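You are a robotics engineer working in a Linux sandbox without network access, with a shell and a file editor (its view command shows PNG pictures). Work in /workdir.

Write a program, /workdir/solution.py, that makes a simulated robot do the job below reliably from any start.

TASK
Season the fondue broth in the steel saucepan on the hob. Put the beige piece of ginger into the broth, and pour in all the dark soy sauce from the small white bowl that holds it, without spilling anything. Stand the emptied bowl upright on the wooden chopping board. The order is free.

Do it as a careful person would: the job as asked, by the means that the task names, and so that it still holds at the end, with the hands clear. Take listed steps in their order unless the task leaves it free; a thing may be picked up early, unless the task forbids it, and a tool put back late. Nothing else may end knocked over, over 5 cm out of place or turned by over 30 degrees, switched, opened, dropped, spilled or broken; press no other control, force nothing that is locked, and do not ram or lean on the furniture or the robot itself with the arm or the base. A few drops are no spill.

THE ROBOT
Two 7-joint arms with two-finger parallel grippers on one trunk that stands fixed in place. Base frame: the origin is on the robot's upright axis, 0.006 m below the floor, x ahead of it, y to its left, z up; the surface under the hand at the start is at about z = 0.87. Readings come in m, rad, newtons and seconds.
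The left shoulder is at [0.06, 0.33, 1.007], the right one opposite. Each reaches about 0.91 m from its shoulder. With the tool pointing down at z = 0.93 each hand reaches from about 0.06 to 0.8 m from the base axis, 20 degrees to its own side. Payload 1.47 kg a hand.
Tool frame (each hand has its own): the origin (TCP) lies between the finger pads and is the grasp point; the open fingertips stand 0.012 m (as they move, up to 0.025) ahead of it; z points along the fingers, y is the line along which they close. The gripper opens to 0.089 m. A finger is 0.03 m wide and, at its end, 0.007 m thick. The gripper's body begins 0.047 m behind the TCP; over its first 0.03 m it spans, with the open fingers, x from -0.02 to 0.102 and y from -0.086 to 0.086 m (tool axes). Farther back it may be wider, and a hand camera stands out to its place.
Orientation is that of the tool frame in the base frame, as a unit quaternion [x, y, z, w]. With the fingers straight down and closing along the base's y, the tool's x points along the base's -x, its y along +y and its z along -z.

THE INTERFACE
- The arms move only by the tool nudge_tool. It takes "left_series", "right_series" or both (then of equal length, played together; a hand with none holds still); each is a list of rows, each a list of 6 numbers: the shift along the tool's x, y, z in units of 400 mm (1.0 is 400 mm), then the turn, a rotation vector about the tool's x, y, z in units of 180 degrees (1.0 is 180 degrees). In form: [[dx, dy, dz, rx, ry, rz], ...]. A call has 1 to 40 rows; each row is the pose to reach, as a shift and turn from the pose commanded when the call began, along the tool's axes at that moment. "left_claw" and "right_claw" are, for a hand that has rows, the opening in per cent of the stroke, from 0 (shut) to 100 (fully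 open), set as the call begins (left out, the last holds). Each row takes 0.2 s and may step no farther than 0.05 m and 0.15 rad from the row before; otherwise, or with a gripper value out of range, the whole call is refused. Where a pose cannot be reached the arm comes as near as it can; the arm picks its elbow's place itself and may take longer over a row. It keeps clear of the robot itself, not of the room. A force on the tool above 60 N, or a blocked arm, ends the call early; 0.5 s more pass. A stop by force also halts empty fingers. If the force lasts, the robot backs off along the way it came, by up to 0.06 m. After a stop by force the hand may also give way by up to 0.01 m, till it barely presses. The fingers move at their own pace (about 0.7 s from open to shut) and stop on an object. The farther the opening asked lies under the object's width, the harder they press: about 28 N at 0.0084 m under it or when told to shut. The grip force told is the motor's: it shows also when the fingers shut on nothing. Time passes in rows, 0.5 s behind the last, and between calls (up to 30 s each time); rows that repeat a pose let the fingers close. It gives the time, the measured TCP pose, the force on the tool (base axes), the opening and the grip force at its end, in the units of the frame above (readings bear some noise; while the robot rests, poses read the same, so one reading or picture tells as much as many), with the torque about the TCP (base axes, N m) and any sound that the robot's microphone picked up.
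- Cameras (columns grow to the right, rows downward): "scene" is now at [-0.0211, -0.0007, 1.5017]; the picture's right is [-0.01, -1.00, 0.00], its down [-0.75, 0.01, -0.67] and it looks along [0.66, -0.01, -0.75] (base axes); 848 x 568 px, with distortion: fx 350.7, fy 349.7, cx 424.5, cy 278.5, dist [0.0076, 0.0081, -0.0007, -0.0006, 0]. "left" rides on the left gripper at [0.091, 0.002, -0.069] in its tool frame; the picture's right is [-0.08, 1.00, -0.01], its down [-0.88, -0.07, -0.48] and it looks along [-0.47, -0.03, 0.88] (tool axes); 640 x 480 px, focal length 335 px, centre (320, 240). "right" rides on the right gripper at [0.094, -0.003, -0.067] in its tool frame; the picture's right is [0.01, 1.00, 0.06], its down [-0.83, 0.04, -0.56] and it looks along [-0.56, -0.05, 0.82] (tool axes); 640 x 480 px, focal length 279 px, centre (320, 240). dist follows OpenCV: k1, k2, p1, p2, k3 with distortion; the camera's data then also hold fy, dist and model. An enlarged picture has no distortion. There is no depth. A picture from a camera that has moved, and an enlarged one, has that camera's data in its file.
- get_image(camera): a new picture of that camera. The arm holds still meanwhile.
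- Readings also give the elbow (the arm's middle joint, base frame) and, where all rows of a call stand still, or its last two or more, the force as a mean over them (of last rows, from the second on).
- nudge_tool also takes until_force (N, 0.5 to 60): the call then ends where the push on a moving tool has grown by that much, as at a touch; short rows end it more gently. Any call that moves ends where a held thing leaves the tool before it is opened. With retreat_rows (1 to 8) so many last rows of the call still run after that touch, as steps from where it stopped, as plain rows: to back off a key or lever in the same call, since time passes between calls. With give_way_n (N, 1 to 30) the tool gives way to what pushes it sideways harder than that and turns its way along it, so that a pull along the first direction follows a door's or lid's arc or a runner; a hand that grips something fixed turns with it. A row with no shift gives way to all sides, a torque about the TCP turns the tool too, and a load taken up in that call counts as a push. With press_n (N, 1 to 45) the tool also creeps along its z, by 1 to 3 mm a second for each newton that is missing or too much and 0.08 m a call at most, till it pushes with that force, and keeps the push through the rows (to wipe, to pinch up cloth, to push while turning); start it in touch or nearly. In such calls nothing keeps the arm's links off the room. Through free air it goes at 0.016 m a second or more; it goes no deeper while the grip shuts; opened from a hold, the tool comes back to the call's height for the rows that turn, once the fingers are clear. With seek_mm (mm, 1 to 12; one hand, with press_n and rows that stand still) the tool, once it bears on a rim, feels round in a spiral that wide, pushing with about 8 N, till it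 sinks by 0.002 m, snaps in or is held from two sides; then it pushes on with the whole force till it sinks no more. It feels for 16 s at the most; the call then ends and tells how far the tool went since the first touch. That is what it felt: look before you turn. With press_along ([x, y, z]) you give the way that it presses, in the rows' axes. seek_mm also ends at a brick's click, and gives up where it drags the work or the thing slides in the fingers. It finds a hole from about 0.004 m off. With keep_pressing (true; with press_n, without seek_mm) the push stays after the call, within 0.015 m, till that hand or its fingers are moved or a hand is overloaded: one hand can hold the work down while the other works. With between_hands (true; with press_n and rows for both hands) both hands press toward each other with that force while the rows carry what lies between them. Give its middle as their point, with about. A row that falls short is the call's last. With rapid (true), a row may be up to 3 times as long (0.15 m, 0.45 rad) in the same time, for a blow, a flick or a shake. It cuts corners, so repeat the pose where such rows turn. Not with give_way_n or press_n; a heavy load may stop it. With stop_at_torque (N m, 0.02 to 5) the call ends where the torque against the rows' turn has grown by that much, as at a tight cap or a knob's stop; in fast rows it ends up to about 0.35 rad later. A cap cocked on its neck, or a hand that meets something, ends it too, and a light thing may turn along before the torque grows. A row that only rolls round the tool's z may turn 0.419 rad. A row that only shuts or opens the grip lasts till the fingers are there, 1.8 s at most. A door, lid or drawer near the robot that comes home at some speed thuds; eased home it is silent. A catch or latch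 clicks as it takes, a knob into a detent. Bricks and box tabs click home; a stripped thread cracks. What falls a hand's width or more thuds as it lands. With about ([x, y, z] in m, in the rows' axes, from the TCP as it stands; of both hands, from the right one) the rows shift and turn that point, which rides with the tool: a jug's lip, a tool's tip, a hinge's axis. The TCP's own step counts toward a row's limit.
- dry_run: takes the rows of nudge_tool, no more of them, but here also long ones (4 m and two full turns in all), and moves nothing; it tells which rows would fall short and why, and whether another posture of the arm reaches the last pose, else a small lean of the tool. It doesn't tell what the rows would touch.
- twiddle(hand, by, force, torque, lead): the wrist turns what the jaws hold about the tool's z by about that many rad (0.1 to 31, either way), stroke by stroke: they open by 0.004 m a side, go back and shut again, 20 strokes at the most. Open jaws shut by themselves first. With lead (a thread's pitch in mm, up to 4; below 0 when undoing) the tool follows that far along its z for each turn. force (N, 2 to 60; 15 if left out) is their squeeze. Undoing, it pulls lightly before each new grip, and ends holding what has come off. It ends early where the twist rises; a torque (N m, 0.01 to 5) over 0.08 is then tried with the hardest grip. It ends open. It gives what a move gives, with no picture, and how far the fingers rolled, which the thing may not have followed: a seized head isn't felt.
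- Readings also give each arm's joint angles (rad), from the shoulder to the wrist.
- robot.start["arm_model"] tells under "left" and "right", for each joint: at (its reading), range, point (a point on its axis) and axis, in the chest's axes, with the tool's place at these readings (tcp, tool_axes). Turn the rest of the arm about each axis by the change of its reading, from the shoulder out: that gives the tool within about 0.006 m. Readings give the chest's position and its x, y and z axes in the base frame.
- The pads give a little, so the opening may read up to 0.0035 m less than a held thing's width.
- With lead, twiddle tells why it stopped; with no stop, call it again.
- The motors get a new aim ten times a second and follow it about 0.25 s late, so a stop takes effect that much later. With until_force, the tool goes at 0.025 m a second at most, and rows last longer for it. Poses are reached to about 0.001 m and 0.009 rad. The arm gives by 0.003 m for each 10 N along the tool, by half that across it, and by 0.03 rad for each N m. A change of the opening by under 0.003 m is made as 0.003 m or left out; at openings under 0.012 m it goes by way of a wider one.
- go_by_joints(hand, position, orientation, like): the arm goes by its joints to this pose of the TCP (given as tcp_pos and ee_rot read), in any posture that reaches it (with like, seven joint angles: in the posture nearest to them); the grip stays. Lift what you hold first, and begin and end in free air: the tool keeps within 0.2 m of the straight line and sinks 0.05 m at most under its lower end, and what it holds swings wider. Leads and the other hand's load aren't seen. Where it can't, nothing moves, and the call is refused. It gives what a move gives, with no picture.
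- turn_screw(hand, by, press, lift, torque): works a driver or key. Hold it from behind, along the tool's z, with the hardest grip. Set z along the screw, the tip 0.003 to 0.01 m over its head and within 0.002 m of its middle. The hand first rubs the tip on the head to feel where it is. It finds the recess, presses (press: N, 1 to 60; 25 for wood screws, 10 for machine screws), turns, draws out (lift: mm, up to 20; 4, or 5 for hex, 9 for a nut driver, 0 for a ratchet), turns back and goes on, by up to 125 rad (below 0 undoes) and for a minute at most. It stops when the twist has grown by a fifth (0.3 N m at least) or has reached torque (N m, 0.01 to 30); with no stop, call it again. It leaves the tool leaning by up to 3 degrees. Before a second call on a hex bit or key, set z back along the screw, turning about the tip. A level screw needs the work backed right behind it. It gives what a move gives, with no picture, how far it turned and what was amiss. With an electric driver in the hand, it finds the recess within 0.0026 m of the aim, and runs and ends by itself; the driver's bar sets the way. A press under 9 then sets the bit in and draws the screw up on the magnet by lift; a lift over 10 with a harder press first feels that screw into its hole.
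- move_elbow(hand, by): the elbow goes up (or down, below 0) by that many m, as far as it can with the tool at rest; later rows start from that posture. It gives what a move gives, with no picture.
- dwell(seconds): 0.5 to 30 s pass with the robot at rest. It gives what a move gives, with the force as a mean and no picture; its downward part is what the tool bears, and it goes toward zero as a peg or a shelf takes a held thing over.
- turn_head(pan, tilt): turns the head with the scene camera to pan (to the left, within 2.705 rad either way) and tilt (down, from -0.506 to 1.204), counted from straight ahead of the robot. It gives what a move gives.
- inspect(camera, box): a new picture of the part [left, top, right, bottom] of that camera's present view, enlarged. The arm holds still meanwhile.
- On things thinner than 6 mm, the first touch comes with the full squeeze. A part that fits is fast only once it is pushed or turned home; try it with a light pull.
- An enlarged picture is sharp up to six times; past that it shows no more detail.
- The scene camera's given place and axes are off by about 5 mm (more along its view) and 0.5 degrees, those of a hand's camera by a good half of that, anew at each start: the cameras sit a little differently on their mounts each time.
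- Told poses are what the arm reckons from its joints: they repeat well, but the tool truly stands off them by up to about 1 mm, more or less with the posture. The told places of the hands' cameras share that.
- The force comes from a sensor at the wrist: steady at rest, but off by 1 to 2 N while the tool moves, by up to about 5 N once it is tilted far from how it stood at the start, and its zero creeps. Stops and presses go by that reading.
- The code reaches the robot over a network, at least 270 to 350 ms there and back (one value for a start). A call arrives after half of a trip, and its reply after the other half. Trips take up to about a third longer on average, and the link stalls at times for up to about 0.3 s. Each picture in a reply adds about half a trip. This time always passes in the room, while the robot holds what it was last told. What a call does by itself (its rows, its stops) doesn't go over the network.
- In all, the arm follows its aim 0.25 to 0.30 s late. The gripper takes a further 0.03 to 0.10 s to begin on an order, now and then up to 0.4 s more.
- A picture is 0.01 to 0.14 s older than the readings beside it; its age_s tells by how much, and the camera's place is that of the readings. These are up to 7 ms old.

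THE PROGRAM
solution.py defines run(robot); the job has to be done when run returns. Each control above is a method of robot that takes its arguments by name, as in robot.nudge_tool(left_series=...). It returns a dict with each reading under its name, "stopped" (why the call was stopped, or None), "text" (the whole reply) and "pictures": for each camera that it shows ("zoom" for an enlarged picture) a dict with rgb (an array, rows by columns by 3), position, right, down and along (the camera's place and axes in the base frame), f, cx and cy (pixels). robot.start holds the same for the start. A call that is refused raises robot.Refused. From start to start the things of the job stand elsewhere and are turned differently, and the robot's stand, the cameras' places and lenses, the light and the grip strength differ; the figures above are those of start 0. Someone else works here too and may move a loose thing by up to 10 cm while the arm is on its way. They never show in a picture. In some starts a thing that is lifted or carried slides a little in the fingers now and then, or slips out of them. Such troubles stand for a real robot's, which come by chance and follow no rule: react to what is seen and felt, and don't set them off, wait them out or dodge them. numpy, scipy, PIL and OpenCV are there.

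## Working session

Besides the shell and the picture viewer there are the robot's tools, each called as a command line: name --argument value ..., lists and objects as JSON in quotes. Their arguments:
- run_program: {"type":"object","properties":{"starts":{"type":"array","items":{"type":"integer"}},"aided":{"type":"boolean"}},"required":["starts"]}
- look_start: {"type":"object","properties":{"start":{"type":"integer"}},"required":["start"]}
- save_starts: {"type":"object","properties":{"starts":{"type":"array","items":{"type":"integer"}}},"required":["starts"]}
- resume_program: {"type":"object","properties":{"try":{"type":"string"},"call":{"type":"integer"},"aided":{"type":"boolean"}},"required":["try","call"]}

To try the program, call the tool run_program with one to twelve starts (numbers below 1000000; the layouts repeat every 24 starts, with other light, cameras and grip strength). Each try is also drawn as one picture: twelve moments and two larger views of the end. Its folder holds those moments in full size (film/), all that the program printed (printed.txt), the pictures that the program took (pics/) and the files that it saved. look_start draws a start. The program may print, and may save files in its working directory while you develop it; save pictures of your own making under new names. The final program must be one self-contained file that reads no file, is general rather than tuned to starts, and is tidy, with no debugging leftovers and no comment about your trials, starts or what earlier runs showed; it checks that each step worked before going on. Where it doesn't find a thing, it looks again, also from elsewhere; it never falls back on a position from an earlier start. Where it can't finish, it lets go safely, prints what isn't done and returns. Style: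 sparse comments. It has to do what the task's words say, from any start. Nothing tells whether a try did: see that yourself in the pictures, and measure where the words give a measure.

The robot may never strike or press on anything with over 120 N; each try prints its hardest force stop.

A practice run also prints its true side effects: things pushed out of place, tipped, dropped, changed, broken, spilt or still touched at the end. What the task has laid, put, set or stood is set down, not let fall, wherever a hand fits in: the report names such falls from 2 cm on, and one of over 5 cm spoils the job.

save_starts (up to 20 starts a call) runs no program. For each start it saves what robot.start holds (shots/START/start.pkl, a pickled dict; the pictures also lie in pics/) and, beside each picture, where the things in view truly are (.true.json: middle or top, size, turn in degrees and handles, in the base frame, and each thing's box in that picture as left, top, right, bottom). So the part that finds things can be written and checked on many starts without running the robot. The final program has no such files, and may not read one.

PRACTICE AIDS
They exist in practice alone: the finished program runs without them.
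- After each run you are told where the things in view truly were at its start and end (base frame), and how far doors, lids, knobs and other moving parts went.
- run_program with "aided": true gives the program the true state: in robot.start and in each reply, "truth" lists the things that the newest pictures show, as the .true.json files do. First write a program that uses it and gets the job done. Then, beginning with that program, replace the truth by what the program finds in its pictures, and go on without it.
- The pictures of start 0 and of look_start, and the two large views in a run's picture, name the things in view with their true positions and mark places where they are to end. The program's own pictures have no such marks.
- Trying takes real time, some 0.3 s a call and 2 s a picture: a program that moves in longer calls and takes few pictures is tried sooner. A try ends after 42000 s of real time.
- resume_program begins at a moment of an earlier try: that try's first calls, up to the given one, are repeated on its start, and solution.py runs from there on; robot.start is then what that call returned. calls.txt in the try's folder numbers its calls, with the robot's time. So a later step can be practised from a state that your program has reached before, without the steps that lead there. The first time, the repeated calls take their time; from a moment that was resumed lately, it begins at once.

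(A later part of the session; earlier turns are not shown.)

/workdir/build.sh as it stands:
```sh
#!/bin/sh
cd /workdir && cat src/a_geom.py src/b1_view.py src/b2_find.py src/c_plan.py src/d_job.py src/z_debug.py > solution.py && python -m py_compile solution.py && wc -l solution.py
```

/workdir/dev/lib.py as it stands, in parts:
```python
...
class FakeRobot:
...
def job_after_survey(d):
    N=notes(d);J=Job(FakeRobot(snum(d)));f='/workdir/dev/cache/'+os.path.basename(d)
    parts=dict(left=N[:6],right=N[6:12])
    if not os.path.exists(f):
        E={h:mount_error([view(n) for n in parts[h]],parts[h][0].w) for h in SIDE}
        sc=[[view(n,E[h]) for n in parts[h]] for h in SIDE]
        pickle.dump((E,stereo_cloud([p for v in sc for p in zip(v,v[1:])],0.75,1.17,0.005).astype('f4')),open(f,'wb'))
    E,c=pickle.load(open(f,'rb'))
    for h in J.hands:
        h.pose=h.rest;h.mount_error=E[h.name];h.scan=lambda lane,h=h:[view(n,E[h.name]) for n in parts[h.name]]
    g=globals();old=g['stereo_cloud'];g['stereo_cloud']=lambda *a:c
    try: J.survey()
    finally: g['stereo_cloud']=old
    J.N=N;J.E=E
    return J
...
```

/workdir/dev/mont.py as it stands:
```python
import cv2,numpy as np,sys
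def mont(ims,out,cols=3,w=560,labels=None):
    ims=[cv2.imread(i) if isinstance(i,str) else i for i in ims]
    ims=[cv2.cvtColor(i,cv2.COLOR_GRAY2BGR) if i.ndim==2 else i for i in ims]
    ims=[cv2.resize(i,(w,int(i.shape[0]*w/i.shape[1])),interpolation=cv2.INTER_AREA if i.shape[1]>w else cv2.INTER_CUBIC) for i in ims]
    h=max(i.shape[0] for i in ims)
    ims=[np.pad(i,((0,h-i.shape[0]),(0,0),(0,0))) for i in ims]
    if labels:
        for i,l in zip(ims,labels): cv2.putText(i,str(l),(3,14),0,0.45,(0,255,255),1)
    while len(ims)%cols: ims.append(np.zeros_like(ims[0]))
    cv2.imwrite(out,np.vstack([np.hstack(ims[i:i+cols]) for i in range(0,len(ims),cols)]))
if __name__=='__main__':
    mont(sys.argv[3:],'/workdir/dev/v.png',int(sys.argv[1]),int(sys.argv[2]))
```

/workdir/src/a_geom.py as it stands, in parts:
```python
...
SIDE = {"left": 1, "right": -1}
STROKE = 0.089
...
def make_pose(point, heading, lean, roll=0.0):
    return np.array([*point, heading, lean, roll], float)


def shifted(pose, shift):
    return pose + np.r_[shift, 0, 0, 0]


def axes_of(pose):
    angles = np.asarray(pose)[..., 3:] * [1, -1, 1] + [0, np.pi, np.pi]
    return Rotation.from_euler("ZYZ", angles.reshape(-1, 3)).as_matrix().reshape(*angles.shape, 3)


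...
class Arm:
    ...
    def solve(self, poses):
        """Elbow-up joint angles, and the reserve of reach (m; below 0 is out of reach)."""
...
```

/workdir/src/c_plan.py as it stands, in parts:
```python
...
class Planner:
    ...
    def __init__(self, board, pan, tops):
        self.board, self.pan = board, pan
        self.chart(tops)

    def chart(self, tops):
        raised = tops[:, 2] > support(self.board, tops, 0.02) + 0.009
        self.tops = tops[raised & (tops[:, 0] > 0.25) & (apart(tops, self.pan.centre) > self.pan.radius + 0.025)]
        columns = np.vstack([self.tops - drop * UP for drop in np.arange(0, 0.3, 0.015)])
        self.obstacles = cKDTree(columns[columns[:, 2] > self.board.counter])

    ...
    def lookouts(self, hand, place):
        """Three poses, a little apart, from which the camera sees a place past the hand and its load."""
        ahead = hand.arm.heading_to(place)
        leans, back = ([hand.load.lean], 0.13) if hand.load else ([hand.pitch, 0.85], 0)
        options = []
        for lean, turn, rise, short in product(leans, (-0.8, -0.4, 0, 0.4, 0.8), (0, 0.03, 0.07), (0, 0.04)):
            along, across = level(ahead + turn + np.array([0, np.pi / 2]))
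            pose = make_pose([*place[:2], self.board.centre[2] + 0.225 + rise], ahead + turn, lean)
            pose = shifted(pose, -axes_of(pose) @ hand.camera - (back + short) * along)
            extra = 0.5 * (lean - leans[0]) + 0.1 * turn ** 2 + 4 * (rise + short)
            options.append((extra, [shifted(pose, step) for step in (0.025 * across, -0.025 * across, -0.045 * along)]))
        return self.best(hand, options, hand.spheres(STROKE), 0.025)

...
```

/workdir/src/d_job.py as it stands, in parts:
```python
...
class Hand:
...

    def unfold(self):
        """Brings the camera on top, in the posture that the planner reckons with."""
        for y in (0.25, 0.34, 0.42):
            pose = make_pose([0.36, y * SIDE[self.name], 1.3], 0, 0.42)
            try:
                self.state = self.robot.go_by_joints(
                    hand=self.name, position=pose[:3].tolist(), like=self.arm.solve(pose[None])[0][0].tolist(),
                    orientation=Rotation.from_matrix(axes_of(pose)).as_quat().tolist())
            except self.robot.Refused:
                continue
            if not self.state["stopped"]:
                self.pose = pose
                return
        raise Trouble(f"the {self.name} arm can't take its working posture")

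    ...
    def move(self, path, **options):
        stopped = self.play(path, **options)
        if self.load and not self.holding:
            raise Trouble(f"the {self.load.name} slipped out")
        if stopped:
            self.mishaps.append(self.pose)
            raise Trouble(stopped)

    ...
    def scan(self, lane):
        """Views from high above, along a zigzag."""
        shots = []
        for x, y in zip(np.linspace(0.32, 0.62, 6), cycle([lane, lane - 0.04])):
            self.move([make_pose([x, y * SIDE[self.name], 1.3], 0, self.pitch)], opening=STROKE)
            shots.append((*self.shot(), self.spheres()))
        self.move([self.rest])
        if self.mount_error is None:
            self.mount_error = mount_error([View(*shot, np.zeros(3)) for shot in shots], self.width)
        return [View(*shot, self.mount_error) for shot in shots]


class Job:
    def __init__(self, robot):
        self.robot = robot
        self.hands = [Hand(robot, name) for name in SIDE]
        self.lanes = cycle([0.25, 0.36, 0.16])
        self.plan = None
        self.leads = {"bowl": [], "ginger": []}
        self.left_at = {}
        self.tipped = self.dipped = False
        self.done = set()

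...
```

View /workdir/dev/v.png

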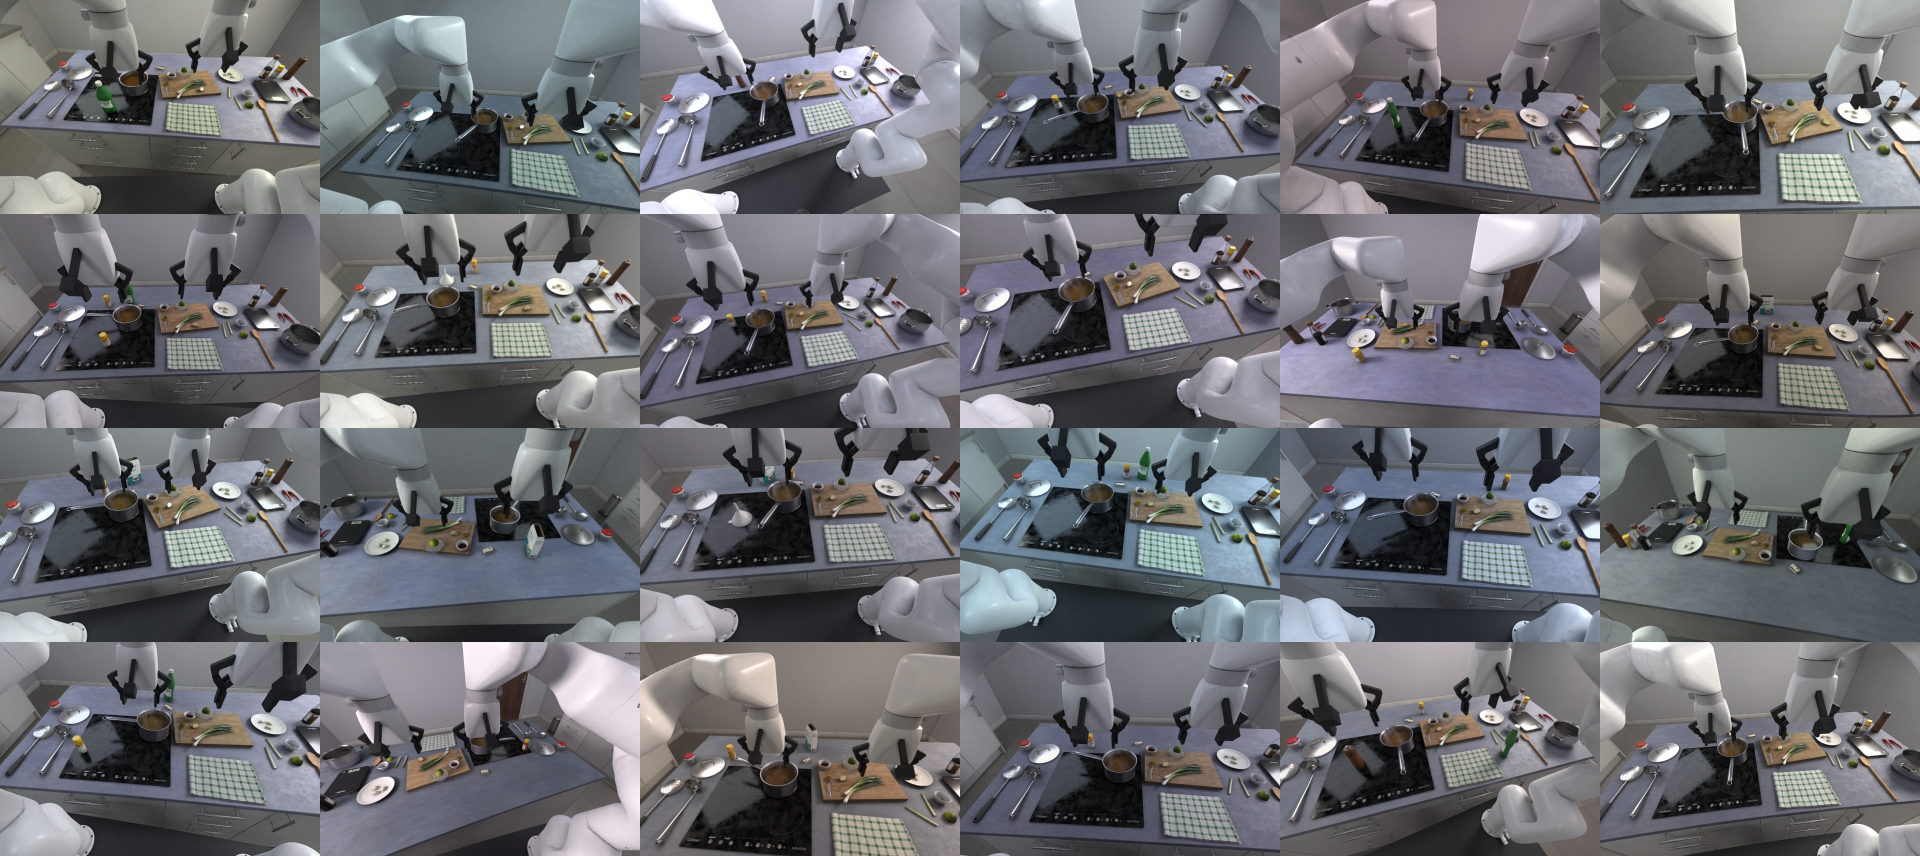

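```bash
cd /workdir && python - <<'E'
def sub(f,a,b):
    s=open(f).read();assert s.count(a)==1,(f,a,s.count(a));open(f,'w').write(s.replace(a,b))
f='src/c_plan.py'
sub(f,'''            pose = make_pose([*place[:2], self.board.centre[2] + 0.225 + rise], ahead + turn, lean)
            pose = shifted(pose, -axes_of(pose) @ hand.camera - (back + short) * along)
''','''            eye = [*place[:2], self.board.centre[2] + 0.225 + rise] - (back + short) * along
            pose = hand.camera_at(eye, ahead + turn, lean)
''')
sub(f,'''        self.board, self.pan = board, pan
        self.chart(tops)''','''        self.board, self.pan = board, pan
        neighbours = cKDTree(tops * [1, 1, 0.4])
        self.chart(tops[neighbours.query(neighbours.data, [9])[0][:, 0] < 0.02])''')
f='src/d_job.py'
sub(f,'''    def unfold(self):''','''    def camera_at(self, eye, heading, lean):
        pose = make_pose(eye, heading, lean)
        return shifted(pose, -axes_of(pose) @ self.camera)

    def unfold(self):''')
sub(f,'''        """Views from high above, along a zigzag."""
        shots = []
        for x, y in zip(np.linspace(0.32, 0.62, 6), cycle([lane, lane - 0.04])):
            self.move([make_pose([x, y * SIDE[self.name], 1.3], 0, self.pitch)], opening=STROKE)''','''        """Views from high above, along a zigzag; the first ones look back toward the robot."""
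        shots = []
        for x, y in zip(np.linspace(0.32, 0.68, 8), cycle([lane, lane - 0.045])):
            lean = np.interp(x, [0.42, 0.5], [0.05, self.pitch])
            self.move([self.camera_at([x, y * SIDE[self.name], 1.4], 0, lean)], opening=STROKE)''')
sub('dev/lib.py','dict(left=N[:6],right=N[6:12])','dict(left=N[:8],right=N[8:16])')
E
cd dev && cat > t16.py <<'E'
from lib import *
J=Job(FakeRobot(0))
for h in J.hands:
  for lane in (0.25,0.36,0.16):
    P=np.array([h.camera_at([x,y*SIDE[h.name],1.4],0,np.interp(x,[0.42,0.5],[0.05,h.pitch])) for x,y in zip(np.linspace(0.32,0.68,8),cycle([lane,lane-0.045]))])
    print(h.name,lane,h.arm.solve(P)[1],h.arm.span)
E
python t16.py
```

```text
left 0.25 [0.077 0.061 0.056 0.098 0.119 0.087 0.067 0.029] 0.6489133494049439
left 0.36 [0.08  0.07  0.059 0.11  0.123 0.099 0.071 0.04 ] 0.6489133494049439
left 0.16 [0.064 0.042 0.042 0.075 0.101 0.064 0.05  0.008] 0.6489133494049439
right 0.25 [0.076 0.06  0.056 0.115 0.144 0.111 0.091 0.052] 0.6488399854212339
right 0.36 [0.078 0.069 0.059 0.127 0.148 0.124 0.095 0.064] 0.6488399854212339
right 0.16 [0.063 0.042 0.042 0.091 0.124 0.087 0.073 0.03 ] 0.6488399854212339
```

```bash
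cd /workdir && sed -i 's/np.linspace(0.32, 0.68, 8)/np.linspace(0.32, 0.67, 8)/; s/lean = np.interp(x, \[0.42, 0.5\], \[0.05, self.pitch\])/lean = np.interp(x, [0.42, 0.5], [0.05, 0.58])/; s/cycle(\[0.25, 0.36, 0.16\])/cycle([0.25, 0.36, 0.18])/' src/d_job.py && ./build.sh
```

```text
1144 solution.py
```

run_program --starts '[48,50,51,52,55,57,58,62,67,68,70,71]'

```text
start 48: the program ran to its end; ended at 230 s after 99 calls; force stops 0; side effects: none; picture: runs/009_start48/film.png
truly, at the start (base frame, m): ginger piece middle [0.656, -0.291, 0.903], turned -75.0 degrees; saucepan middle [0.708, 0.252, 0.926], turned 85.0 degrees; small sauce bowl middle [0.796, -0.101, 0.909], turned -84.0 degrees; chopping board top [0.744, -0.216, 0.892], turned -84.0 degrees; lid middle [0.498, 0.292, 1.084], turned -92.0 degrees; washing-up liquid bottle middle [0.498, 0.292, 0.982], turned -92.0 degrees; four zone key middle [0.423, 0.156, 0.875], slid to -0.0 (shut 0.0, open 0.001); three zone key middle [0.426, 0.198, 0.875], slid to -0.0 (shut 0.0, open 0.001); two zone key middle [0.43, 0.239, 0.875], slid to -0.0 (shut 0.0, open 0.001); one zone key middle [0.433, 0.28, 0.875], slid to -0.0 (shut 0.0, open 0.001); plus key middle [0.438, 0.344, 0.875], slid to -0.0 (shut 0.0, open 0.001); minus key middle [0.441, 0.385, 0.875], slid to -0.0 (shut 0.0, open 0.001)
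truly, at the end (base frame, m): ginger piece middle [0.692, 0.152, 0.932], turned 3.0 degrees; saucepan middle [0.708, 0.252, 0.926], turned 85.0 degrees; small sauce bowl middle [0.798, -0.09, 0.909], turned -82.0 degrees; chopping board top [0.744, -0.216, 0.892], turned -84.0 degrees; lid middle [0.498, 0.292, 1.084], turned -92.0 degrees; washing-up liquid bottle middle [0.498, 0.292, 0.982], turned -92.0 degrees; power key middle [0.445, 0.427, 0.875], slid to -0.0 (shut 0.0, open 0.001); minus key middle [0.441, 0.385, 0.875], slid to -0.0 (shut 0.0, open 0.001); plus key middle [0.438, 0.344, 0.875], slid to -0.0 (shut 0.0, open 0.001); one zone key middle [0.433, 0.28, 0.875], slid to -0.0 (shut 0.0, open 0.001)
truly, parts that move: four zone key slides from 0 (shut) to 1 (open) mm: -0 at the start, -0 to -0 on the way, -0 at the end; three zone key slides from 0 (shut) to 1 (open) mm: -0 at the start, -0 to -0 on the way, -0 at the end; two zone key slides from 0 (shut) to 1 (open) mm: -0 at the start, -0 to -0 on the way, -0 at the end; one zone key slides from 0 (shut) to 1 (open) mm: -0 at the start, -0 to -0 on the way, -0 at the end; plus key slides from 0 (shut) to 1 (open) mm: -0 at the start, -0 to -0 on the way, -0 at the end; minus key slides from 0 (shut) to 1 (open) mm: -0 at the start, -0 to -0 on the way, -0 at the end; power key slides from 0 (shut) to 1 (open) mm: -0 at the start, -0 to -0 on the way, -0 at the end; spring onion leaf turns from -70 (shut) to 70 (open) degrees: 0 at the start, 0 to 0 on the way, 0 at the end
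Done: pour in the soy sauce
Done: stand the bowl on the board
Done: put the ginger into the broth

start 50: the program ran to its end; ended at 237 s after 108 calls; force stops 0; side effects: none; picture: runs/009_start50/film.png
truly, at the start (base frame, m): ginger piece middle [0.636, -0.221, 0.867], turned -98.0 degrees; saucepan middle [0.504, 0.048, 0.89], turned 170.0 degrees; small sauce bowl middle [0.737, -0.166, 0.874], turned -90.0 degrees; chopping board top [0.632, -0.307, 0.857], turned -98.0 degrees; tea towel middle [0.323, -0.312, 0.839], its own corners [[0.212, -0.454, 0.837], [0.217, -0.454, 0.839], [0.216, -0.447, 0.84], [0.216, -0.443, 0.842]], 26% lying open; three zone key middle [0.291, 0.073, 0.841], slid to -0.0 (shut 0.0, open 0.001); four zone key middle [0.29, 0.033, 0.841], slid to -0.0 (shut 0.0, open 0.001); two zone key middle [0.292, 0.113, 0.841], slid to -0.0 (shut 0.0, open 0.001); one zone key middle [0.294, 0.153, 0.841], slid to -0.0 (shut 0.0, open 0.001); spring onion middle [0.53, -0.222, 0.864], turned -98.0 degrees; plus key middle [0.295, 0.215, 0.841], slid to -0.0 (shut 0.0, open 0.001); teaspoon middle [0.604, -0.145, 0.864], turned -18.0 degrees; minus key middle [0.296, 0.255, 0.841], slid to -0.0 (shut 0.0, open 0.001); spring onion middle [0.566, -0.247, 0.864], turned -98.0 degrees; spring onion leaf middle [0.57, -0.343, 0.861], turned to -0.0 degrees (shut -70.0, open 70.0); power key middle [0.297, 0.295, 0.841], slid to -0.0 (shut 0.0, open 0.001)
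truly, at the end (base frame, m): ginger piece middle [0.636, -0.221, 0.867], turned -98.0 degrees; saucepan middle [0.504, 0.048, 0.89], turned 170.0 degrees; small sauce bowl middle [0.713, -0.195, 0.874], turned -142.0 degrees; chopping board top [0.632, -0.307, 0.857], turned -98.0 degrees; spring onion middle [0.566, -0.247, 0.864], turned -98.0 degrees; spring onion middle [0.53, -0.222, 0.864], turned -98.0 degrees; teaspoon middle [0.604, -0.145, 0.864], turned -18.0 degrees; spring onion leaf middle [0.578, -0.338, 0.86], turned to -0.0 degrees (shut -70.0, open 70.0); spring onion leaf middle [0.615, -0.332, 0.861], turned to -0.0 degrees (shut -70.0, open 70.0); spring onion leaf middle [0.57, -0.343, 0.861], turned to 0.0 degrees (shut -70.0, open 70.0); oak chopping board middle [0.632, -0.307, 0.847], turned -98.0 degrees; spring onion leaf middle [0.594, -0.358, 0.864], turned to -0.0 degrees (shut -70.0, open 70.0); spring onion leaf middle [0.61, -0.357, 0.866], turned to -0.0 degrees (shut -70.0, open 70.0); spring onion leaf middle [0.601, -0.354, 0.859], turned to -0.0 degrees (shut -70.0, open 70.0); lime half middle [0.734, -0.319, 0.897], turned -98.0 degrees; glass citrus juicer middle [0.727, -0.323, 0.88], turned 123.0 degrees
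truly, parts that move: three zone key slides from 0 (shut) to 1 (open) mm: -0 at the start, -0 to -0 on the way, -0 at the end; four zone key slides from 0 (shut) to 1 (open) mm: -0 at the start, -0 to -0 on the way, -0 at the end; two zone key slides from 0 (shut) to 1 (open) mm: -0 at the start, -0 to -0 on the way, -0 at the end; one zone key slides from 0 (shut) to 1 (open) mm: -0 at the start, -0 to -0 on the way, -0 at the end; plus key slides from 0 (shut) to 1 (open) mm: -0 at the start, -0 to -0 on the way, -0 at the end; minus key slides from 0 (shut) to 1 (open) mm: -0 at the start, -0 to -0 on the way, -0 at the end; spring onion leaf turns from -70 (shut) to 70 (open) degrees: -0 at the start, -0 to -0 on the way, -0 at the end; power key slides from 0 (shut) to 1 (open) mm: -0 at the start, -0 to -0 on the way, -0 at the end
A step failed: the bowl slipped out
A step failed: the arm fell short
A step failed: the arm fell short
A step failed: the arm fell short
A step failed: the arm fell short
A step failed: the arm fell short
A step failed: the arm fell short
A step failed: the arm fell short
A step failed: the arm fell short
A step failed: the arm fell short
A step failed: the arm fell short
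A step failed: the arm fell short
A step failed: the arm fell short
Not done: clear the hands
Done: pour in the soy sauce
Done: stand the bowl on the board
Not done: put the ginger into the broth

start 51: the program ran to its end; ended at 232 s after 98 calls; force stops 0; side effects: none; picture: runs/009_start51/film.png
truly, at the start (base frame, m): ginger piece middle [0.727, -0.051, 0.883], turned -81.0 degrees; saucepan middle [0.556, 0.197, 0.906], turned 119.0 degrees; small sauce bowl middle [0.731, -0.123, 0.889], turned -85.0 degrees; chopping board top [0.677, -0.236, 0.872], turned -85.0 degrees; tea towel middle [0.362, -0.224, 0.853], its own corners [[0.252, -0.371, 0.852], [0.256, -0.371, 0.854], [0.255, -0.364, 0.855], [0.255, -0.36, 0.857]], 26% lying open; three zone key middle [0.312, 0.165, 0.856], slid to -0.0 (shut 0.0, open 0.001); four zone key middle [0.311, 0.122, 0.856], slid to -0.0 (shut 0.0, open 0.001); two zone key middle [0.312, 0.209, 0.856], slid to -0.0 (shut 0.0, open 0.001); spring onion middle [0.556, -0.176, 0.88], turned -85.0 degrees; one zone key middle [0.313, 0.252, 0.856], slid to -0.0 (shut 0.0, open 0.001); spring onion middle [0.596, -0.191, 0.88], turned -85.0 degrees; plus key middle [0.314, 0.319, 0.856], slid to -0.0 (shut 0.0, open 0.001)
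truly, at the end (base frame, m): ginger piece middle [0.593, 0.122, 0.913], turned -44.0 degrees; saucepan middle [0.556, 0.197, 0.906], turned 119.0 degrees; small sauce bowl middle [0.667, -0.163, 0.889], turned -66.0 degrees; chopping board top [0.677, -0.236, 0.872], turned -85.0 degrees; power key middle [0.315, 0.406, 0.856], slid to -0.0 (shut 0.0, open 0.001); minus key middle [0.314, 0.362, 0.856], slid to -0.0 (shut 0.0, open 0.001); plus key middle [0.314, 0.319, 0.856], slid to -0.0 (shut 0.0, open 0.001)
truly, parts that move: three zone key slides from 0 (shut) to 1 (open) mm: -0 at the start, -0 to -0 on the way, -0 at the end; four zone key slides from 0 (shut) to 1 (open) mm: -0 at the start, -0 to -0 on the way, -0 at the end; two zone key slides from 0 (shut) to 1 (open) mm: -0 at the start, -0 to -0 on the way, -0 at the end; one zone key slides from 0 (shut) to 1 (open) mm: -0 at the start, -0 to -0 on the way, -0 at the end; plus key slides from 0 (shut) to 1 (open) mm: -0 at the start, -0 to -0 on the way, -0 at the end; power key slides from 0 (shut) to 1 (open) mm: -0 at the start, -0 to -0 on the way, -0 at the end; minus key slides from 0 (shut) to 1 (open) mm: -0 at the start, -0 to -0 on the way, -0 at the end; spring onion leaf turns from -70 (shut) to 70 (open) degrees: 0 at the start, 0 to 0 on the way, 0 at the end
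Done: pour in the soy sauce
Done: stand the bowl on the board
Done: put the ginger into the broth

start 52: the program ran to its end; ended at 302 s after 133 calls; force stops 0; side effects: none; picture: runs/009_start52/film.png
truly, at the start (base frame, m): ginger piece middle [0.624, -0.135, 0.881], turned -86.0 degrees; saucepan middle [0.542, 0.166, 0.904], turned 169.0 degrees; small sauce bowl middle [0.715, -0.05, 0.887], turned 88.0 degrees; chopping board top [0.638, -0.221, 0.87], turned -86.0 degrees; tea towel middle [0.347, -0.216, 0.852], its own corners [[0.243, -0.365, 0.85], [0.247, -0.364, 0.852], [0.246, -0.357, 0.853], [0.246, -0.353, 0.855]], 26% lying open; spring onion middle [0.52, -0.157, 0.878], turned -86.0 degrees; lid middle [0.536, 0.382, 1.059], turned 29.0 degrees; four zone key middle [0.296, 0.132, 0.854], slid to -0.0 (shut 0.0, open 0.001); three zone key middle [0.295, 0.173, 0.854], slid to -0.0 (shut 0.0, open 0.001); spring onion middle [0.559, -0.174, 0.878], turned -87.0 degrees; two zone key middle [0.294, 0.214, 0.854], slid to -0.0 (shut 0.0, open 0.001); one zone key middle [0.293, 0.254, 0.854], slid to -0.0 (shut 0.0, open 0.001); spring onion leaf middle [0.585, -0.27, 0.874], turned to 0.0 degrees (shut -70.0, open 70.0)
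truly, at the end (base frame, m): ginger piece middle [0.61, 0.144, 0.91], turned -114.0 degrees; saucepan middle [0.542, 0.166, 0.904], turned 169.0 degrees; small sauce bowl middle [0.669, -0.098, 0.887], turned 120.0 degrees; chopping board top [0.638, -0.221, 0.87], turned -86.0 degrees; lid middle [0.536, 0.382, 1.059], turned 29.0 degrees; washing-up liquid bottle middle [0.536, 0.382, 0.959], turned 29.0 degrees; power key middle [0.29, 0.398, 0.854], slid to -0.0 (shut 0.0, open 0.001); minus key middle [0.291, 0.357, 0.854], slid to -0.0 (shut 0.0, open 0.001); plus key middle [0.292, 0.317, 0.854], slid to -0.0 (shut 0.0, open 0.001)
truly, parts that move: four zone key slides from 0 (shut) to 1 (open) mm: -0 at the start, -0 to -0 on the way, -0 at the end; three zone key slides from 0 (shut) to 1 (open) mm: -0 at the start, -0 to -0 on the way, -0 at the end; two zone key slides from 0 (shut) to 1 (open) mm: -0 at the start, -0 to -0 on the way, -0 at the end; one zone key slides from 0 (shut) to 1 (open) mm: -0 at the start, -0 to -0 on the way, -0 at the end; spring onion leaf turns from -70 (shut) to 70 (open) degrees: 0 at the start, 0 to 0 on the way, 0 at the end; power key slides from 0 (shut) to 1 (open) mm: -0 at the start, -0 to -0 on the way, -0 at the end; minus key slides from 0 (shut) to 1 (open) mm: -0 at the start, -0 to -0 on the way, -0 at the end; plus key slides from 0 (shut) to 1 (open) mm: -0 at the start, -0 to -0 on the way, -0 at the end
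A step failed: the ginger isn't where it was expected
A step failed: the ginger isn't where it was expected
A step failed: the ginger may have moved
Done: pour in the soy sauce
Done: stand the bowl on the board
Done: put the ginger into the broth

start 55: the program ran to its end; ended at 244 s after 99 calls; force stops 0; side effects: none; picture: runs/009_start55/film.png
truly, at the start (base frame, m): ginger piece middle [0.547, -0.334, 0.871], turned 99.0 degrees; saucepan middle [0.591, 0.23, 0.893], turned 111.0 degrees; small sauce bowl middle [0.715, -0.175, 0.877], turned -95.0 degrees; chopping board top [0.644, -0.274, 0.86], turned -95.0 degrees; four zone key middle [0.332, 0.1, 0.844], slid to -0.0 (shut 0.0, open 0.001); three zone key middle [0.334, 0.14, 0.844], slid to -0.0 (shut 0.0, open 0.001); two zone key middle [0.335, 0.18, 0.844], slid to -0.0 (shut 0.0, open 0.001); one zone key middle [0.337, 0.22, 0.844], slid to -0.0 (shut 0.0, open 0.001); tea towel middle [0.358, -0.244, 0.842], its own corners [[0.245, -0.383, 0.841], [0.249, -0.383, 0.842], [0.249, -0.376, 0.844], [0.249, -0.372, 0.846]], 26% lying open; spring onion middle [0.54, -0.197, 0.868], turned -95.0 degrees
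truly, at the end (base frame, m): ginger piece middle [0.616, 0.14, 0.899], turned -140.0 degrees; saucepan middle [0.591, 0.23, 0.893], turned 111.0 degrees; small sauce bowl middle [0.719, -0.169, 0.877], turned -87.0 degrees; chopping board top [0.644, -0.274, 0.86], turned -95.0 degrees; power key middle [0.344, 0.361, 0.844], slid to -0.0 (shut 0.0, open 0.001); minus key middle [0.342, 0.321, 0.844], slid to -0.0 (shut 0.0, open 0.001)
truly, parts that move: four zone key slides from 0 (shut) to 1 (open) mm: -0 at the start, -0 to -0 on the way, -0 at the end; three zone key slides from 0 (shut) to 1 (open) mm: -0 at the start, -0 to -0 on the way, -0 at the end; two zone key slides from 0 (shut) to 1 (open) mm: -0 at the start, -0 to -0 on the way, -0 at the end; one zone key slides from 0 (shut) to 1 (open) mm: -0 at the start, -0 to -0 on the way, -0 at the end; power key slides from 0 (shut) to 1 (open) mm: -0 at the start, -0 to -0 on the way, -0 at the end; minus key slides from 0 (shut) to 1 (open) mm: -0 at the start, -0 to -0 on the way, -0 at the end; spring onion leaf turns from -70 (shut) to 70 (open) degrees: 0 at the start, 0 to 0 on the way, 0 at the end; spring onion leaf turns from -70 (shut) to 70 (open) degrees: 0 at the start, 0 to 0 on the way, 0 at the end
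Done: pour in the soy sauce
Done: stand the bowl on the board
Done: put the ginger into the broth

start 57: the program ran to its end; ended at 233 s after 99 calls; force stops 0; side effects: none; picture: runs/009_start57/film.png
truly, at the start (base frame, m): ginger piece middle [0.656, -0.148, 0.871], turned -77.0 degrees; saucepan middle [0.515, 0.155, 0.893], turned 161.0 degrees; small sauce bowl middle [0.72, -0.112, 0.877], turned -77.0 degrees; chopping board top [0.684, -0.229, 0.86], turned -77.0 degrees; four zone key middle [0.304, 0.112, 0.844], slid to -0.0 (shut 0.0, open 0.001); three zone key middle [0.302, 0.153, 0.844], slid to -0.0 (shut 0.0, open 0.001); two zone key middle [0.3, 0.193, 0.844], slid to -0.0 (shut 0.0, open 0.001); one zone key middle [0.299, 0.233, 0.844], slid to -0.0 (shut 0.0, open 0.001); plus key middle [0.296, 0.295, 0.844], slid to -0.0 (shut 0.0, open 0.001); teaspoon middle [0.598, -0.089, 0.867], turned 4.0 degrees; minus key middle [0.294, 0.335, 0.844], slid to -0.0 (shut 0.0, open 0.001); tea towel middle [0.36, -0.23, 0.842], its own corners [[0.259, -0.38, 0.84], [0.264, -0.379, 0.842], [0.263, -0.372, 0.843], [0.263, -0.368, 0.845]], 26% lying open
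truly, at the end (base frame, m): ginger piece middle [0.603, 0.132, 0.9], turned 20.0 degrees; saucepan middle [0.515, 0.155, 0.893], turned 161.0 degrees; small sauce bowl middle [0.724, -0.1, 0.877], turned -76.0 degrees; chopping board top [0.684, -0.229, 0.86], turned -77.0 degrees; power key middle [0.293, 0.375, 0.844], slid to -0.0 (shut 0.0, open 0.001); minus key middle [0.294, 0.335, 0.844], slid to -0.0 (shut 0.0, open 0.001)
truly, parts that move: four zone key slides from 0 (shut) to 1 (open) mm: -0 at the start, -0 to -0 on the way, -0 at the end; three zone key slides from 0 (shut) to 1 (open) mm: -0 at the start, -0 to -0 on the way, -0 at the end; two zone key slides from 0 (shut) to 1 (open) mm: -0 at the start, -0 to -0 on the way, -0 at the end; one zone key slides from 0 (shut) to 1 (open) mm: -0 at the start, -0 to -0 on the way, -0 at the end; plus key slides from 0 (shut) to 1 (open) mm: -0 at the start, -0 to -0 on the way, -0 at the end; minus key slides from 0 (shut) to 1 (open) mm: -0 at the start, -0 to -0 on the way, -0 at the end; power key slides from 0 (shut) to 1 (open) mm: -0 at the start, -0 to -0 on the way, -0 at the end; spring onion leaf turns from -70 (shut) to 70 (open) degrees: 0 at the start, 0 to 0 on the way, 0 at the end
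Done: pour in the soy sauce
Done: stand the bowl on the board
Done: put the ginger into the broth

start 58: the program ran to its end; ended at 340 s after 154 calls; force stops 0; side effects: teaspoon tipped; teaspoon was pushed out of place; something was spilt; picture: runs/009_start58/film.png
truly, at the start (base frame, m): ginger piece middle [0.754, 0.242, 0.888], turned -89.0 degrees; saucepan middle [0.764, -0.27, 0.911], turned -109.0 degrees; small sauce bowl middle [0.585, 0.025, 0.894], turned -93.0 degrees; chopping board top [0.675, 0.199, 0.877], turned 91.0 degrees; lid middle [0.448, 0.443, 0.946], turned 167.0 degrees; lid middle [0.528, -0.29, 0.946], turned -1.0 degrees; curry jar middle [0.448, 0.443, 0.903], turned 167.0 degrees
truly, at the end (base frame, m): ginger piece middle [0.796, -0.179, 0.917], turned 168.0 degrees; saucepan middle [0.764, -0.27, 0.911], turned -109.0 degrees; small sauce bowl middle [0.604, 0.062, 0.894], turned -90.0 degrees; chopping board top [0.675, 0.199, 0.877], turned 91.0 degrees; lid middle [0.448, 0.443, 0.946], turned 167.0 degrees; curry jar middle [0.448, 0.443, 0.903], turned 167.0 degrees; lid middle [0.528, -0.29, 0.946], turned -1.0 degrees; cumin jar middle [0.528, -0.29, 0.903], turned -1.0 degrees
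truly, parts that move: spring onion leaf turns from -70 (shut) to 70 (open) degrees: 0 at the start, 0 to 0 on the way, 0 at the end; spring onion leaf turns from -70 (shut) to 70 (open) degrees: 0 at the start, 0 to 0 on the way, 0 at the end; spring onion leaf turns from -70 (shut) to 70 (open) degrees: 0 at the start, 0 to 0 on the way, 0 at the end; spring onion leaf turns from -70 (shut) to 70 (open) degrees: 0 at the start, 0 to 0 on the way, 0 at the end; spring onion leaf turns from -70 (shut) to 70 (open) degrees: 0 at the start, 0 to 0 on the way, 0 at the end; spring onion leaf turns from -70 (shut) to 70 (open) degrees: 0 at the start, 0 to 0 on the way, 0 at the end; stock box lid turns from 0 (shut) to 150 (open) degrees: -0 at the start, -0 to -0 on the way, -0 at the end; four zone key slides from 0 (shut) to 1 (open) mm: -0 at the start, -0 to -0 on the way, -0 at the end
A step failed: the ginger slipped out
A step failed: the ginger isn't where it was expected
Done: pour in the soy sauce
Done: stand the bowl on the board
Done: put the ginger into the broth

start 62: the program ran to its end; ended at 226 s after 98 calls; force stops 0; side effects: none; picture: runs/009_start62/film.png
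truly, at the start (base frame, m): ginger piece middle [0.639, -0.238, 0.915], turned -91.0 degrees; saucepan middle [0.563, 0.071, 0.938], turned 156.0 degrees; small sauce bowl middle [0.731, -0.17, 0.921], turned 28.0 degrees; chopping board top [0.646, -0.328, 0.903], turned -91.0 degrees; tea towel middle [0.343, -0.308, 0.884], its own corners [[0.231, -0.46, 0.882], [0.236, -0.459, 0.884], [0.235, -0.452, 0.885], [0.235, -0.448, 0.887]], 26% lying open; three zone key middle [0.284, 0.087, 0.886], slid to -0.0 (shut 0.0, open 0.001); four zone key middle [0.284, 0.042, 0.886], slid to -0.0 (shut 0.0, open 0.001); two zone key middle [0.284, 0.132, 0.886], slid to -0.0 (shut 0.0, open 0.001); one zone key middle [0.284, 0.178, 0.886], slid to -0.0 (shut 0.0, open 0.001); spring onion middle [0.53, -0.253, 0.911], turned -91.0 degrees; plus key middle [0.284, 0.247, 0.886], slid to -0.0 (shut 0.0, open 0.001); spring onion middle [0.569, -0.272, 0.911], turned -91.0 degrees; minus key middle [0.284, 0.292, 0.886], slid to -0.0 (shut 0.0, open 0.001); teaspoon middle [0.595, -0.163, 0.91], turned -10.0 degrees; spring onion leaf middle [0.588, -0.374, 0.907], turned to 0.0 degrees (shut -70.0, open 70.0)
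truly, at the end (base frame, m): ginger piece middle [0.646, 0.043, 0.94], turned 32.0 degrees; saucepan middle [0.563, 0.071, 0.938], turned 156.0 degrees; small sauce bowl middle [0.718, -0.188, 0.921], turned 25.0 degrees; chopping board top [0.646, -0.328, 0.903], turned -91.0 degrees; power key middle [0.284, 0.337, 0.886], slid to -0.0 (shut 0.0, open 0.001); tea towel middle [0.343, -0.308, 0.884], its own corners [[0.231, -0.46, 0.882], [0.236, -0.459, 0.884], [0.235, -0.452, 0.885], [0.235, -0.448, 0.887]], 26% lying open; ladle middle [0.424, 0.528, 0.923], turned 2.0 degrees; minus key middle [0.284, 0.292, 0.886], slid to -0.0 (shut 0.0, open 0.001); plus key middle [0.284, 0.247, 0.886], slid to -0.0 (shut 0.0, open 0.001); funnel middle [0.535, 0.285, 0.946], turned 101.0 degrees
truly, parts that move: three zone key slides from 0 (shut) to 1 (open) mm: -0 at the start, -0 to -0 on the way, -0 at the end; four zone key slides from 0 (shut) to 1 (open) mm: -0 at the start, -0 to -0 on the way, -0 at the end; two zone key slides from 0 (shut) to 1 (open) mm: -0 at the start, -0 to -0 on the way, -0 at the end; one zone key slides from 0 (shut) to 1 (open) mm: -0 at the start, -0 to -0 on the way, -0 at the end; plus key slides from 0 (shut) to 1 (open) mm: -0 at the start, -0 to -0 on the way, -0 at the end; minus key slides from 0 (shut) to 1 (open) mm: -0 at the start, -0 to -0 on the way, -0 at the end; spring onion leaf turns from -70 (shut) to 70 (open) degrees: 0 at the start, 0 to 0 on the way, 0 at the end; power key slides from 0 (shut) to 1 (open) mm: -0 at the start, -0 to -0 on the way, -0 at the end
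Done: pour in the soy sauce
Done: stand the bowl on the board
Done: put the ginger into the broth

start 67: the program ran to its end; ended at 356 s after 163 calls; force stops 0; side effects: none; picture: runs/009_start67/film.png
truly, at the start (base frame, m): ginger piece middle [0.713, 0.268, 0.878], turned -154.0 degrees; saucepan middle [0.747, -0.286, 0.9], turned -100.0 degrees; small sauce bowl middle [0.589, 0.032, 0.884], turned 100.0 degrees; chopping board top [0.632, 0.147, 0.867], turned 100.0 degrees; lime half middle [0.531, 0.125, 0.907], turned 100.0 degrees; glass citrus juicer middle [0.536, 0.132, 0.89], turned -39.0 degrees
truly, at the end (base frame, m): ginger piece middle [0.758, -0.19, 0.906], turned 112.0 degrees; saucepan middle [0.747, -0.286, 0.9], turned -100.0 degrees; small sauce bowl middle [0.594, 0.026, 0.884], turned 106.0 degrees; chopping board top [0.632, 0.147, 0.867], turned 100.0 degrees
truly, parts that move: spring onion leaf turns from -70 (shut) to 70 (open) degrees: -0 at the start, -0 to -0 on the way, -0 at the end; spring onion leaf turns from -70 (shut) to 70 (open) degrees: -0.1 at the start, -0.1 to -0 on the way, -0 at the end; spring onion leaf turns from -70 (shut) to 70 (open) degrees: 0 at the start, 0 to 0 on the way, 0 at the end; spring onion leaf turns from -70 (shut) to 70 (open) degrees: -0 at the start, -0 to -0 on the way, -0 at the end; spring onion leaf turns from -70 (shut) to 70 (open) degrees: 0 at the start, 0 to 0 on the way, 0 at the end; spring onion leaf turns from -70 (shut) to 70 (open) degrees: 0 at the start, 0 to 0 on the way, 0 at the end; stock box lid turns from 0 (shut) to 150 (open) degrees: -0 at the start, -0 to -0 on the way, -0 at the end; four zone key slides from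 0 (shut) to 1 (open) mm: -0 at the start, -0 to -0 on the way, -0 at the end
A step failed: stopped in row 10 (right hand): the force on the tool changed by as much as was asked; the commanded pose now lies on the row's line, as far along as the tool got
A step failed: the ginger isn't where it was expected
A step failed: the ginger isn't where it was expected
Done: pour in the soy sauce
Done: stand the bowl on the board
Done: put the ginger into the broth

start 68: the program ran to its end; ended at 272 s after 124 calls; force stops 0; side effects: none; picture: runs/009_start68/film.png
truly, at the start (base frame, m): ginger piece middle [0.642, -0.136, 0.894], turned -82.0 degrees; saucepan middle [0.608, 0.275, 0.918], turned 73.0 degrees; small sauce bowl middle [0.73, -0.046, 0.901], turned -76.0 degrees; chopping board top [0.664, -0.223, 0.883], turned -82.0 degrees; three zone key middle [0.272, 0.163, 0.867], slid to -0.0 (shut 0.0, open 0.001); two zone key middle [0.27, 0.205, 0.867], slid to -0.0 (shut 0.0, open 0.001); four zone key middle [0.275, 0.122, 0.867], slid to -0.0 (shut 0.0, open 0.001); one zone key middle [0.267, 0.247, 0.867], slid to -0.0 (shut 0.0, open 0.001); plus key middle [0.263, 0.31, 0.867], slid to -0.0 (shut 0.0, open 0.001); tea towel middle [0.341, -0.233, 0.865], its own corners [[0.24, -0.39, 0.863], [0.245, -0.389, 0.865], [0.243, -0.382, 0.866], [0.243, -0.377, 0.868]], 26% lying open; minus key middle [0.26, 0.352, 0.867], slid to -0.0 (shut 0.0, open 0.001)
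truly, at the end (base frame, m): ginger piece middle [0.573, 0.177, 0.924], turned 38.0 degrees; saucepan middle [0.608, 0.275, 0.918], turned 73.0 degrees; small sauce bowl middle [0.712, -0.09, 0.901], turned -122.0 degrees; chopping board top [0.664, -0.223, 0.883], turned -82.0 degrees; power key middle [0.258, 0.394, 0.867], slid to -0.0 (shut 0.0, open 0.001); minus key middle [0.26, 0.352, 0.867], slid to -0.0 (shut 0.0, open 0.001); plus key middle [0.263, 0.31, 0.867], slid to -0.0 (shut 0.0, open 0.001); lemongrass stalk middle [0.482, -0.468, 0.866], turned 50.0 degrees; ladle middle [0.367, 0.601, 0.906], turned 6.0 degrees
truly, parts that move: three zone key slides from 0 (shut) to 1 (open) mm: -0 at the start, -0 to -0 on the way, -0 at the end; two zone key slides from 0 (shut) to 1 (open) mm: -0 at the start, -0 to -0 on the way, -0 at the end; four zone key slides from 0 (shut) to 1 (open) mm: -0 at the start, -0 to -0 on the way, -0 at the end; one zone key slides from 0 (shut) to 1 (open) mm: -0 at the start, -0 to -0 on the way, -0 at the end; plus key slides from 0 (shut) to 1 (open) mm: -0 at the start, -0 to -0 on the way, -0 at the end; minus key slides from 0 (shut) to 1 (open) mm: -0 at the start, -0 to -0 on the way, -0 at the end; power key slides from 0 (shut) to 1 (open) mm: -0 at the start, -0 to -0 on the way, -0 at the end; spring onion leaf turns from -70 (shut) to 70 (open) degrees: 0 at the start, 0 to 0 on the way, 0 at the end
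A step failed: the bowl slipped out
A step failed: the ginger isn't where it was expected
A step failed: the ginger isn't where it was expected
Done: pour in the soy sauce
Done: stand the bowl on the board
Done: put the ginger into the broth

start 70: the program ran to its end; ended at 600 s after 282 calls; force stops 0; side effects: lime half tipped; lime half was pushed out of place; juicer was pushed out of place; picture: runs/009_start70/film.png
truly, at the start (base frame, m): ginger piece middle [0.655, -0.263, 0.893], turned -97.0 degrees; saucepan middle [0.534, 0.006, 0.916], turned 178.0 degrees; small sauce bowl middle [0.729, -0.252, 0.899], turned -97.0 degrees; chopping board top [0.653, -0.35, 0.882], turned -97.0 degrees; pepper mill middle [0.551, 0.228, 0.946], turned 42.0 degrees; three zone key middle [0.323, 0.061, 0.866], slid to -0.0 (shut 0.0, open 0.001); two zone key middle [0.328, 0.104, 0.866], slid to -0.0 (shut 0.0, open 0.001); four zone key middle [0.317, 0.019, 0.866], slid to -0.0 (shut 0.0, open 0.001); one zone key middle [0.333, 0.147, 0.866], slid to -0.0 (shut 0.0, open 0.001); lid middle [0.334, -0.556, 1.067], turned 134.0 degrees; plus key middle [0.341, 0.213, 0.866], slid to -0.0 (shut 0.0, open 0.001); minus key middle [0.346, 0.256, 0.866], slid to -0.0 (shut 0.0, open 0.001); power key middle [0.352, 0.299, 0.866], slid to -0.0 (shut 0.0, open 0.001); tea towel middle [0.33, -0.329, 0.863], its own corners [[0.204, -0.462, 0.862], [0.209, -0.462, 0.864], [0.209, -0.455, 0.865], [0.209, -0.451, 0.867]], 26% lying open; teaspoon middle [0.621, -0.186, 0.889], turned -17.0 degrees
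truly, at the end (base frame, m): ginger piece middle [0.617, -0.004, 0.929], turned 17.0 degrees; saucepan middle [0.538, 0.004, 0.916], turned 179.0 degrees; small sauce bowl middle [0.616, 0.001, 0.916], turned -91.0 degrees; chopping board top [0.653, -0.35, 0.882], turned -97.0 degrees; lid middle [0.334, -0.556, 1.067], turned 134.0 degrees; washing-up liquid bottle middle [0.334, -0.556, 0.966], turned 134.0 degrees; tea towel middle [0.33, -0.329, 0.863], its own corners [[0.204, -0.462, 0.862], [0.209, -0.462, 0.864], [0.209, -0.455, 0.865], [0.209, -0.451, 0.867]], 26% lying open; power key middle [0.352, 0.299, 0.866], slid to -0.0 (shut 0.0, open 0.001); minus key middle [0.346, 0.256, 0.866], slid to -0.0 (shut 0.0, open 0.001)
truly, parts that move: three zone key slides from 0 (shut) to 1 (open) mm: -0 at the start, -0 to -0 on the way, -0 at the end; two zone key slides from 0 (shut) to 1 (open) mm: -0 at the start, -0 to -0 on the way, -0 at the end; four zone key slides from 0 (shut) to 1 (open) mm: -0 at the start, -0 to -0 on the way, -0 at the end; one zone key slides from 0 (shut) to 1 (open) mm: -0 at the start, -0 to -0 on the way, -0 at the end; plus key slides from 0 (shut) to 1 (open) mm: -0 at the start, -0 to -0 on the way, -0 at the end; minus key slides from 0 (shut) to 1 (open) mm: -0 at the start, -0 to -0 on the way, -0 at the end; power key slides from 0 (shut) to 1 (open) mm: -0 at the start, -0 to -0 on the way, -0 at the end; spring onion leaf turns from -70 (shut) to 70 (open) degrees: 0 at the start, 0 to 0 on the way, 0 at the end
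A step failed: the bowl slipped out
A step failed: stopped in row 14 (right hand): the force on the tool changed by as much as was asked; the commanded pose now lies on the row's line, as far along as the tool got
A step failed: the bowl slipped out
A step failed: the bowl isn't where it was expected
A step failed: the bowl isn't seen
A step failed: the bowl isn't seen
A step failed: the bowl isn't seen
A step failed: the bowl isn't seen
A step failed: the bowl isn't seen
Not done: pour in the soy sauce
Not done: stand the bowl on the board
Done: put the ginger into the broth

start 71: the program ran to its end; ended at 262 s after 122 calls; force stops 0; side effects: none; picture: runs/009_start71/film.png
truly, at the start (base frame, m): ginger piece middle [0.647, -0.225, 0.886], turned -85.0 degrees; saucepan middle [0.538, 0.083, 0.909], turned 178.0 degrees; small sauce bowl middle [0.737, -0.161, 0.892], turned 169.0 degrees; chopping board top [0.663, -0.312, 0.875], turned -85.0 degrees; three zone key middle [0.313, 0.102, 0.859], slid to -0.0 (shut 0.0, open 0.001); four zone key middle [0.313, 0.061, 0.859], slid to -0.0 (shut 0.0, open 0.001); two zone key middle [0.313, 0.143, 0.859], slid to -0.0 (shut 0.0, open 0.001); tea towel middle [0.354, -0.291, 0.857], its own corners [[0.244, -0.438, 0.855], [0.249, -0.438, 0.857], [0.248, -0.431, 0.858], [0.248, -0.427, 0.86]], 26% lying open; one zone key middle [0.313, 0.184, 0.859], slid to -0.0 (shut 0.0, open 0.001); spring onion middle [0.544, -0.253, 0.883], turned -85.0 degrees; plus key middle [0.314, 0.247, 0.859], slid to -0.0 (shut 0.0, open 0.001)
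truly, at the end (base frame, m): ginger piece middle [0.647, -0.225, 0.886], turned -85.0 degrees; saucepan middle [0.538, 0.083, 0.909], turned 178.0 degrees; small sauce bowl middle [0.725, -0.161, 0.892], turned 166.0 degrees; chopping board top [0.663, -0.312, 0.875], turned -85.0 degrees; spring onion middle [0.583, -0.267, 0.883], turned -85.0 degrees; spring onion middle [0.544, -0.253, 0.883], turned -85.0 degrees; teaspoon middle [0.597, -0.157, 0.882], turned -5.0 degrees; spring onion leaf middle [0.652, -0.34, 0.879], turned to -0.0 degrees (shut -70.0, open 70.0); oak chopping board middle [0.663, -0.312, 0.865], turned -85.0 degrees; spring onion leaf middle [0.616, -0.353, 0.878], turned to 0.0 degrees (shut -70.0, open 70.0); spring onion leaf middle [0.609, -0.36, 0.879], turned to 0.0 degrees (shut -70.0, open 70.0); spring onion leaf middle [0.654, -0.366, 0.884], turned to -0.0 degrees (shut -70.0, open 70.0); spring onion leaf middle [0.638, -0.371, 0.883], turned to -0.0 degrees (shut -70.0, open 70.0); spring onion leaf middle [0.644, -0.365, 0.878], turned to -0.0 degrees (shut -70.0, open 70.0); lime half middle [0.767, -0.299, 0.916], turned -85.0 degrees; glass citrus juicer middle [0.762, -0.305, 0.899], turned 136.0 degrees
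truly, parts that move: three zone key slides from 0 (shut) to 1 (open) mm: -0 at the start, -0 to -0 on the way, -0 at the end; four zone key slides from 0 (shut) to 1 (open) mm: -0 at the start, -0 to -0 on the way, -0 at the end; two zone key slides from 0 (shut) to 1 (open) mm: -0 at the start, -0 to -0 on the way, -0 at the end; one zone key slides from 0 (shut) to 1 (open) mm: -0 at the start, -0 to -0 on the way, -0 at the end; plus key slides from 0 (shut) to 1 (open) mm: -0 at the start, -0 to -0 on the way, -0 at the end; minus key slides from 0 (shut) to 1 (open) mm: -0 at the start, -0 to -0 on the way, -0 at the end; power key slides from 0 (shut) to 1 (open) mm: -0 at the start, -0 to -0 on the way, -0 at the end; spring onion leaf turns from -70 (shut) to 70 (open) degrees: 0 at the start, 0 to 0 on the way, 0 at the end
A step failed: the bowl slipped out
A step failed: the bowl slipped out
A step failed: the arm fell short
A step failed: the arm fell short
A step failed: the arm fell short
A step failed: the arm fell short
A step failed: the arm fell short
A step failed: the arm fell short
A step failed: the arm fell short
A step failed: the arm fell short
A step failed: the arm fell short
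A step failed: the arm fell short
A step failed: the arm fell short
A step failed: the arm fell short
Not done: clear the hands
Done: pour in the soy sauce
Done: stand the bowl on the board
Not done: put the ginger into the broth
```

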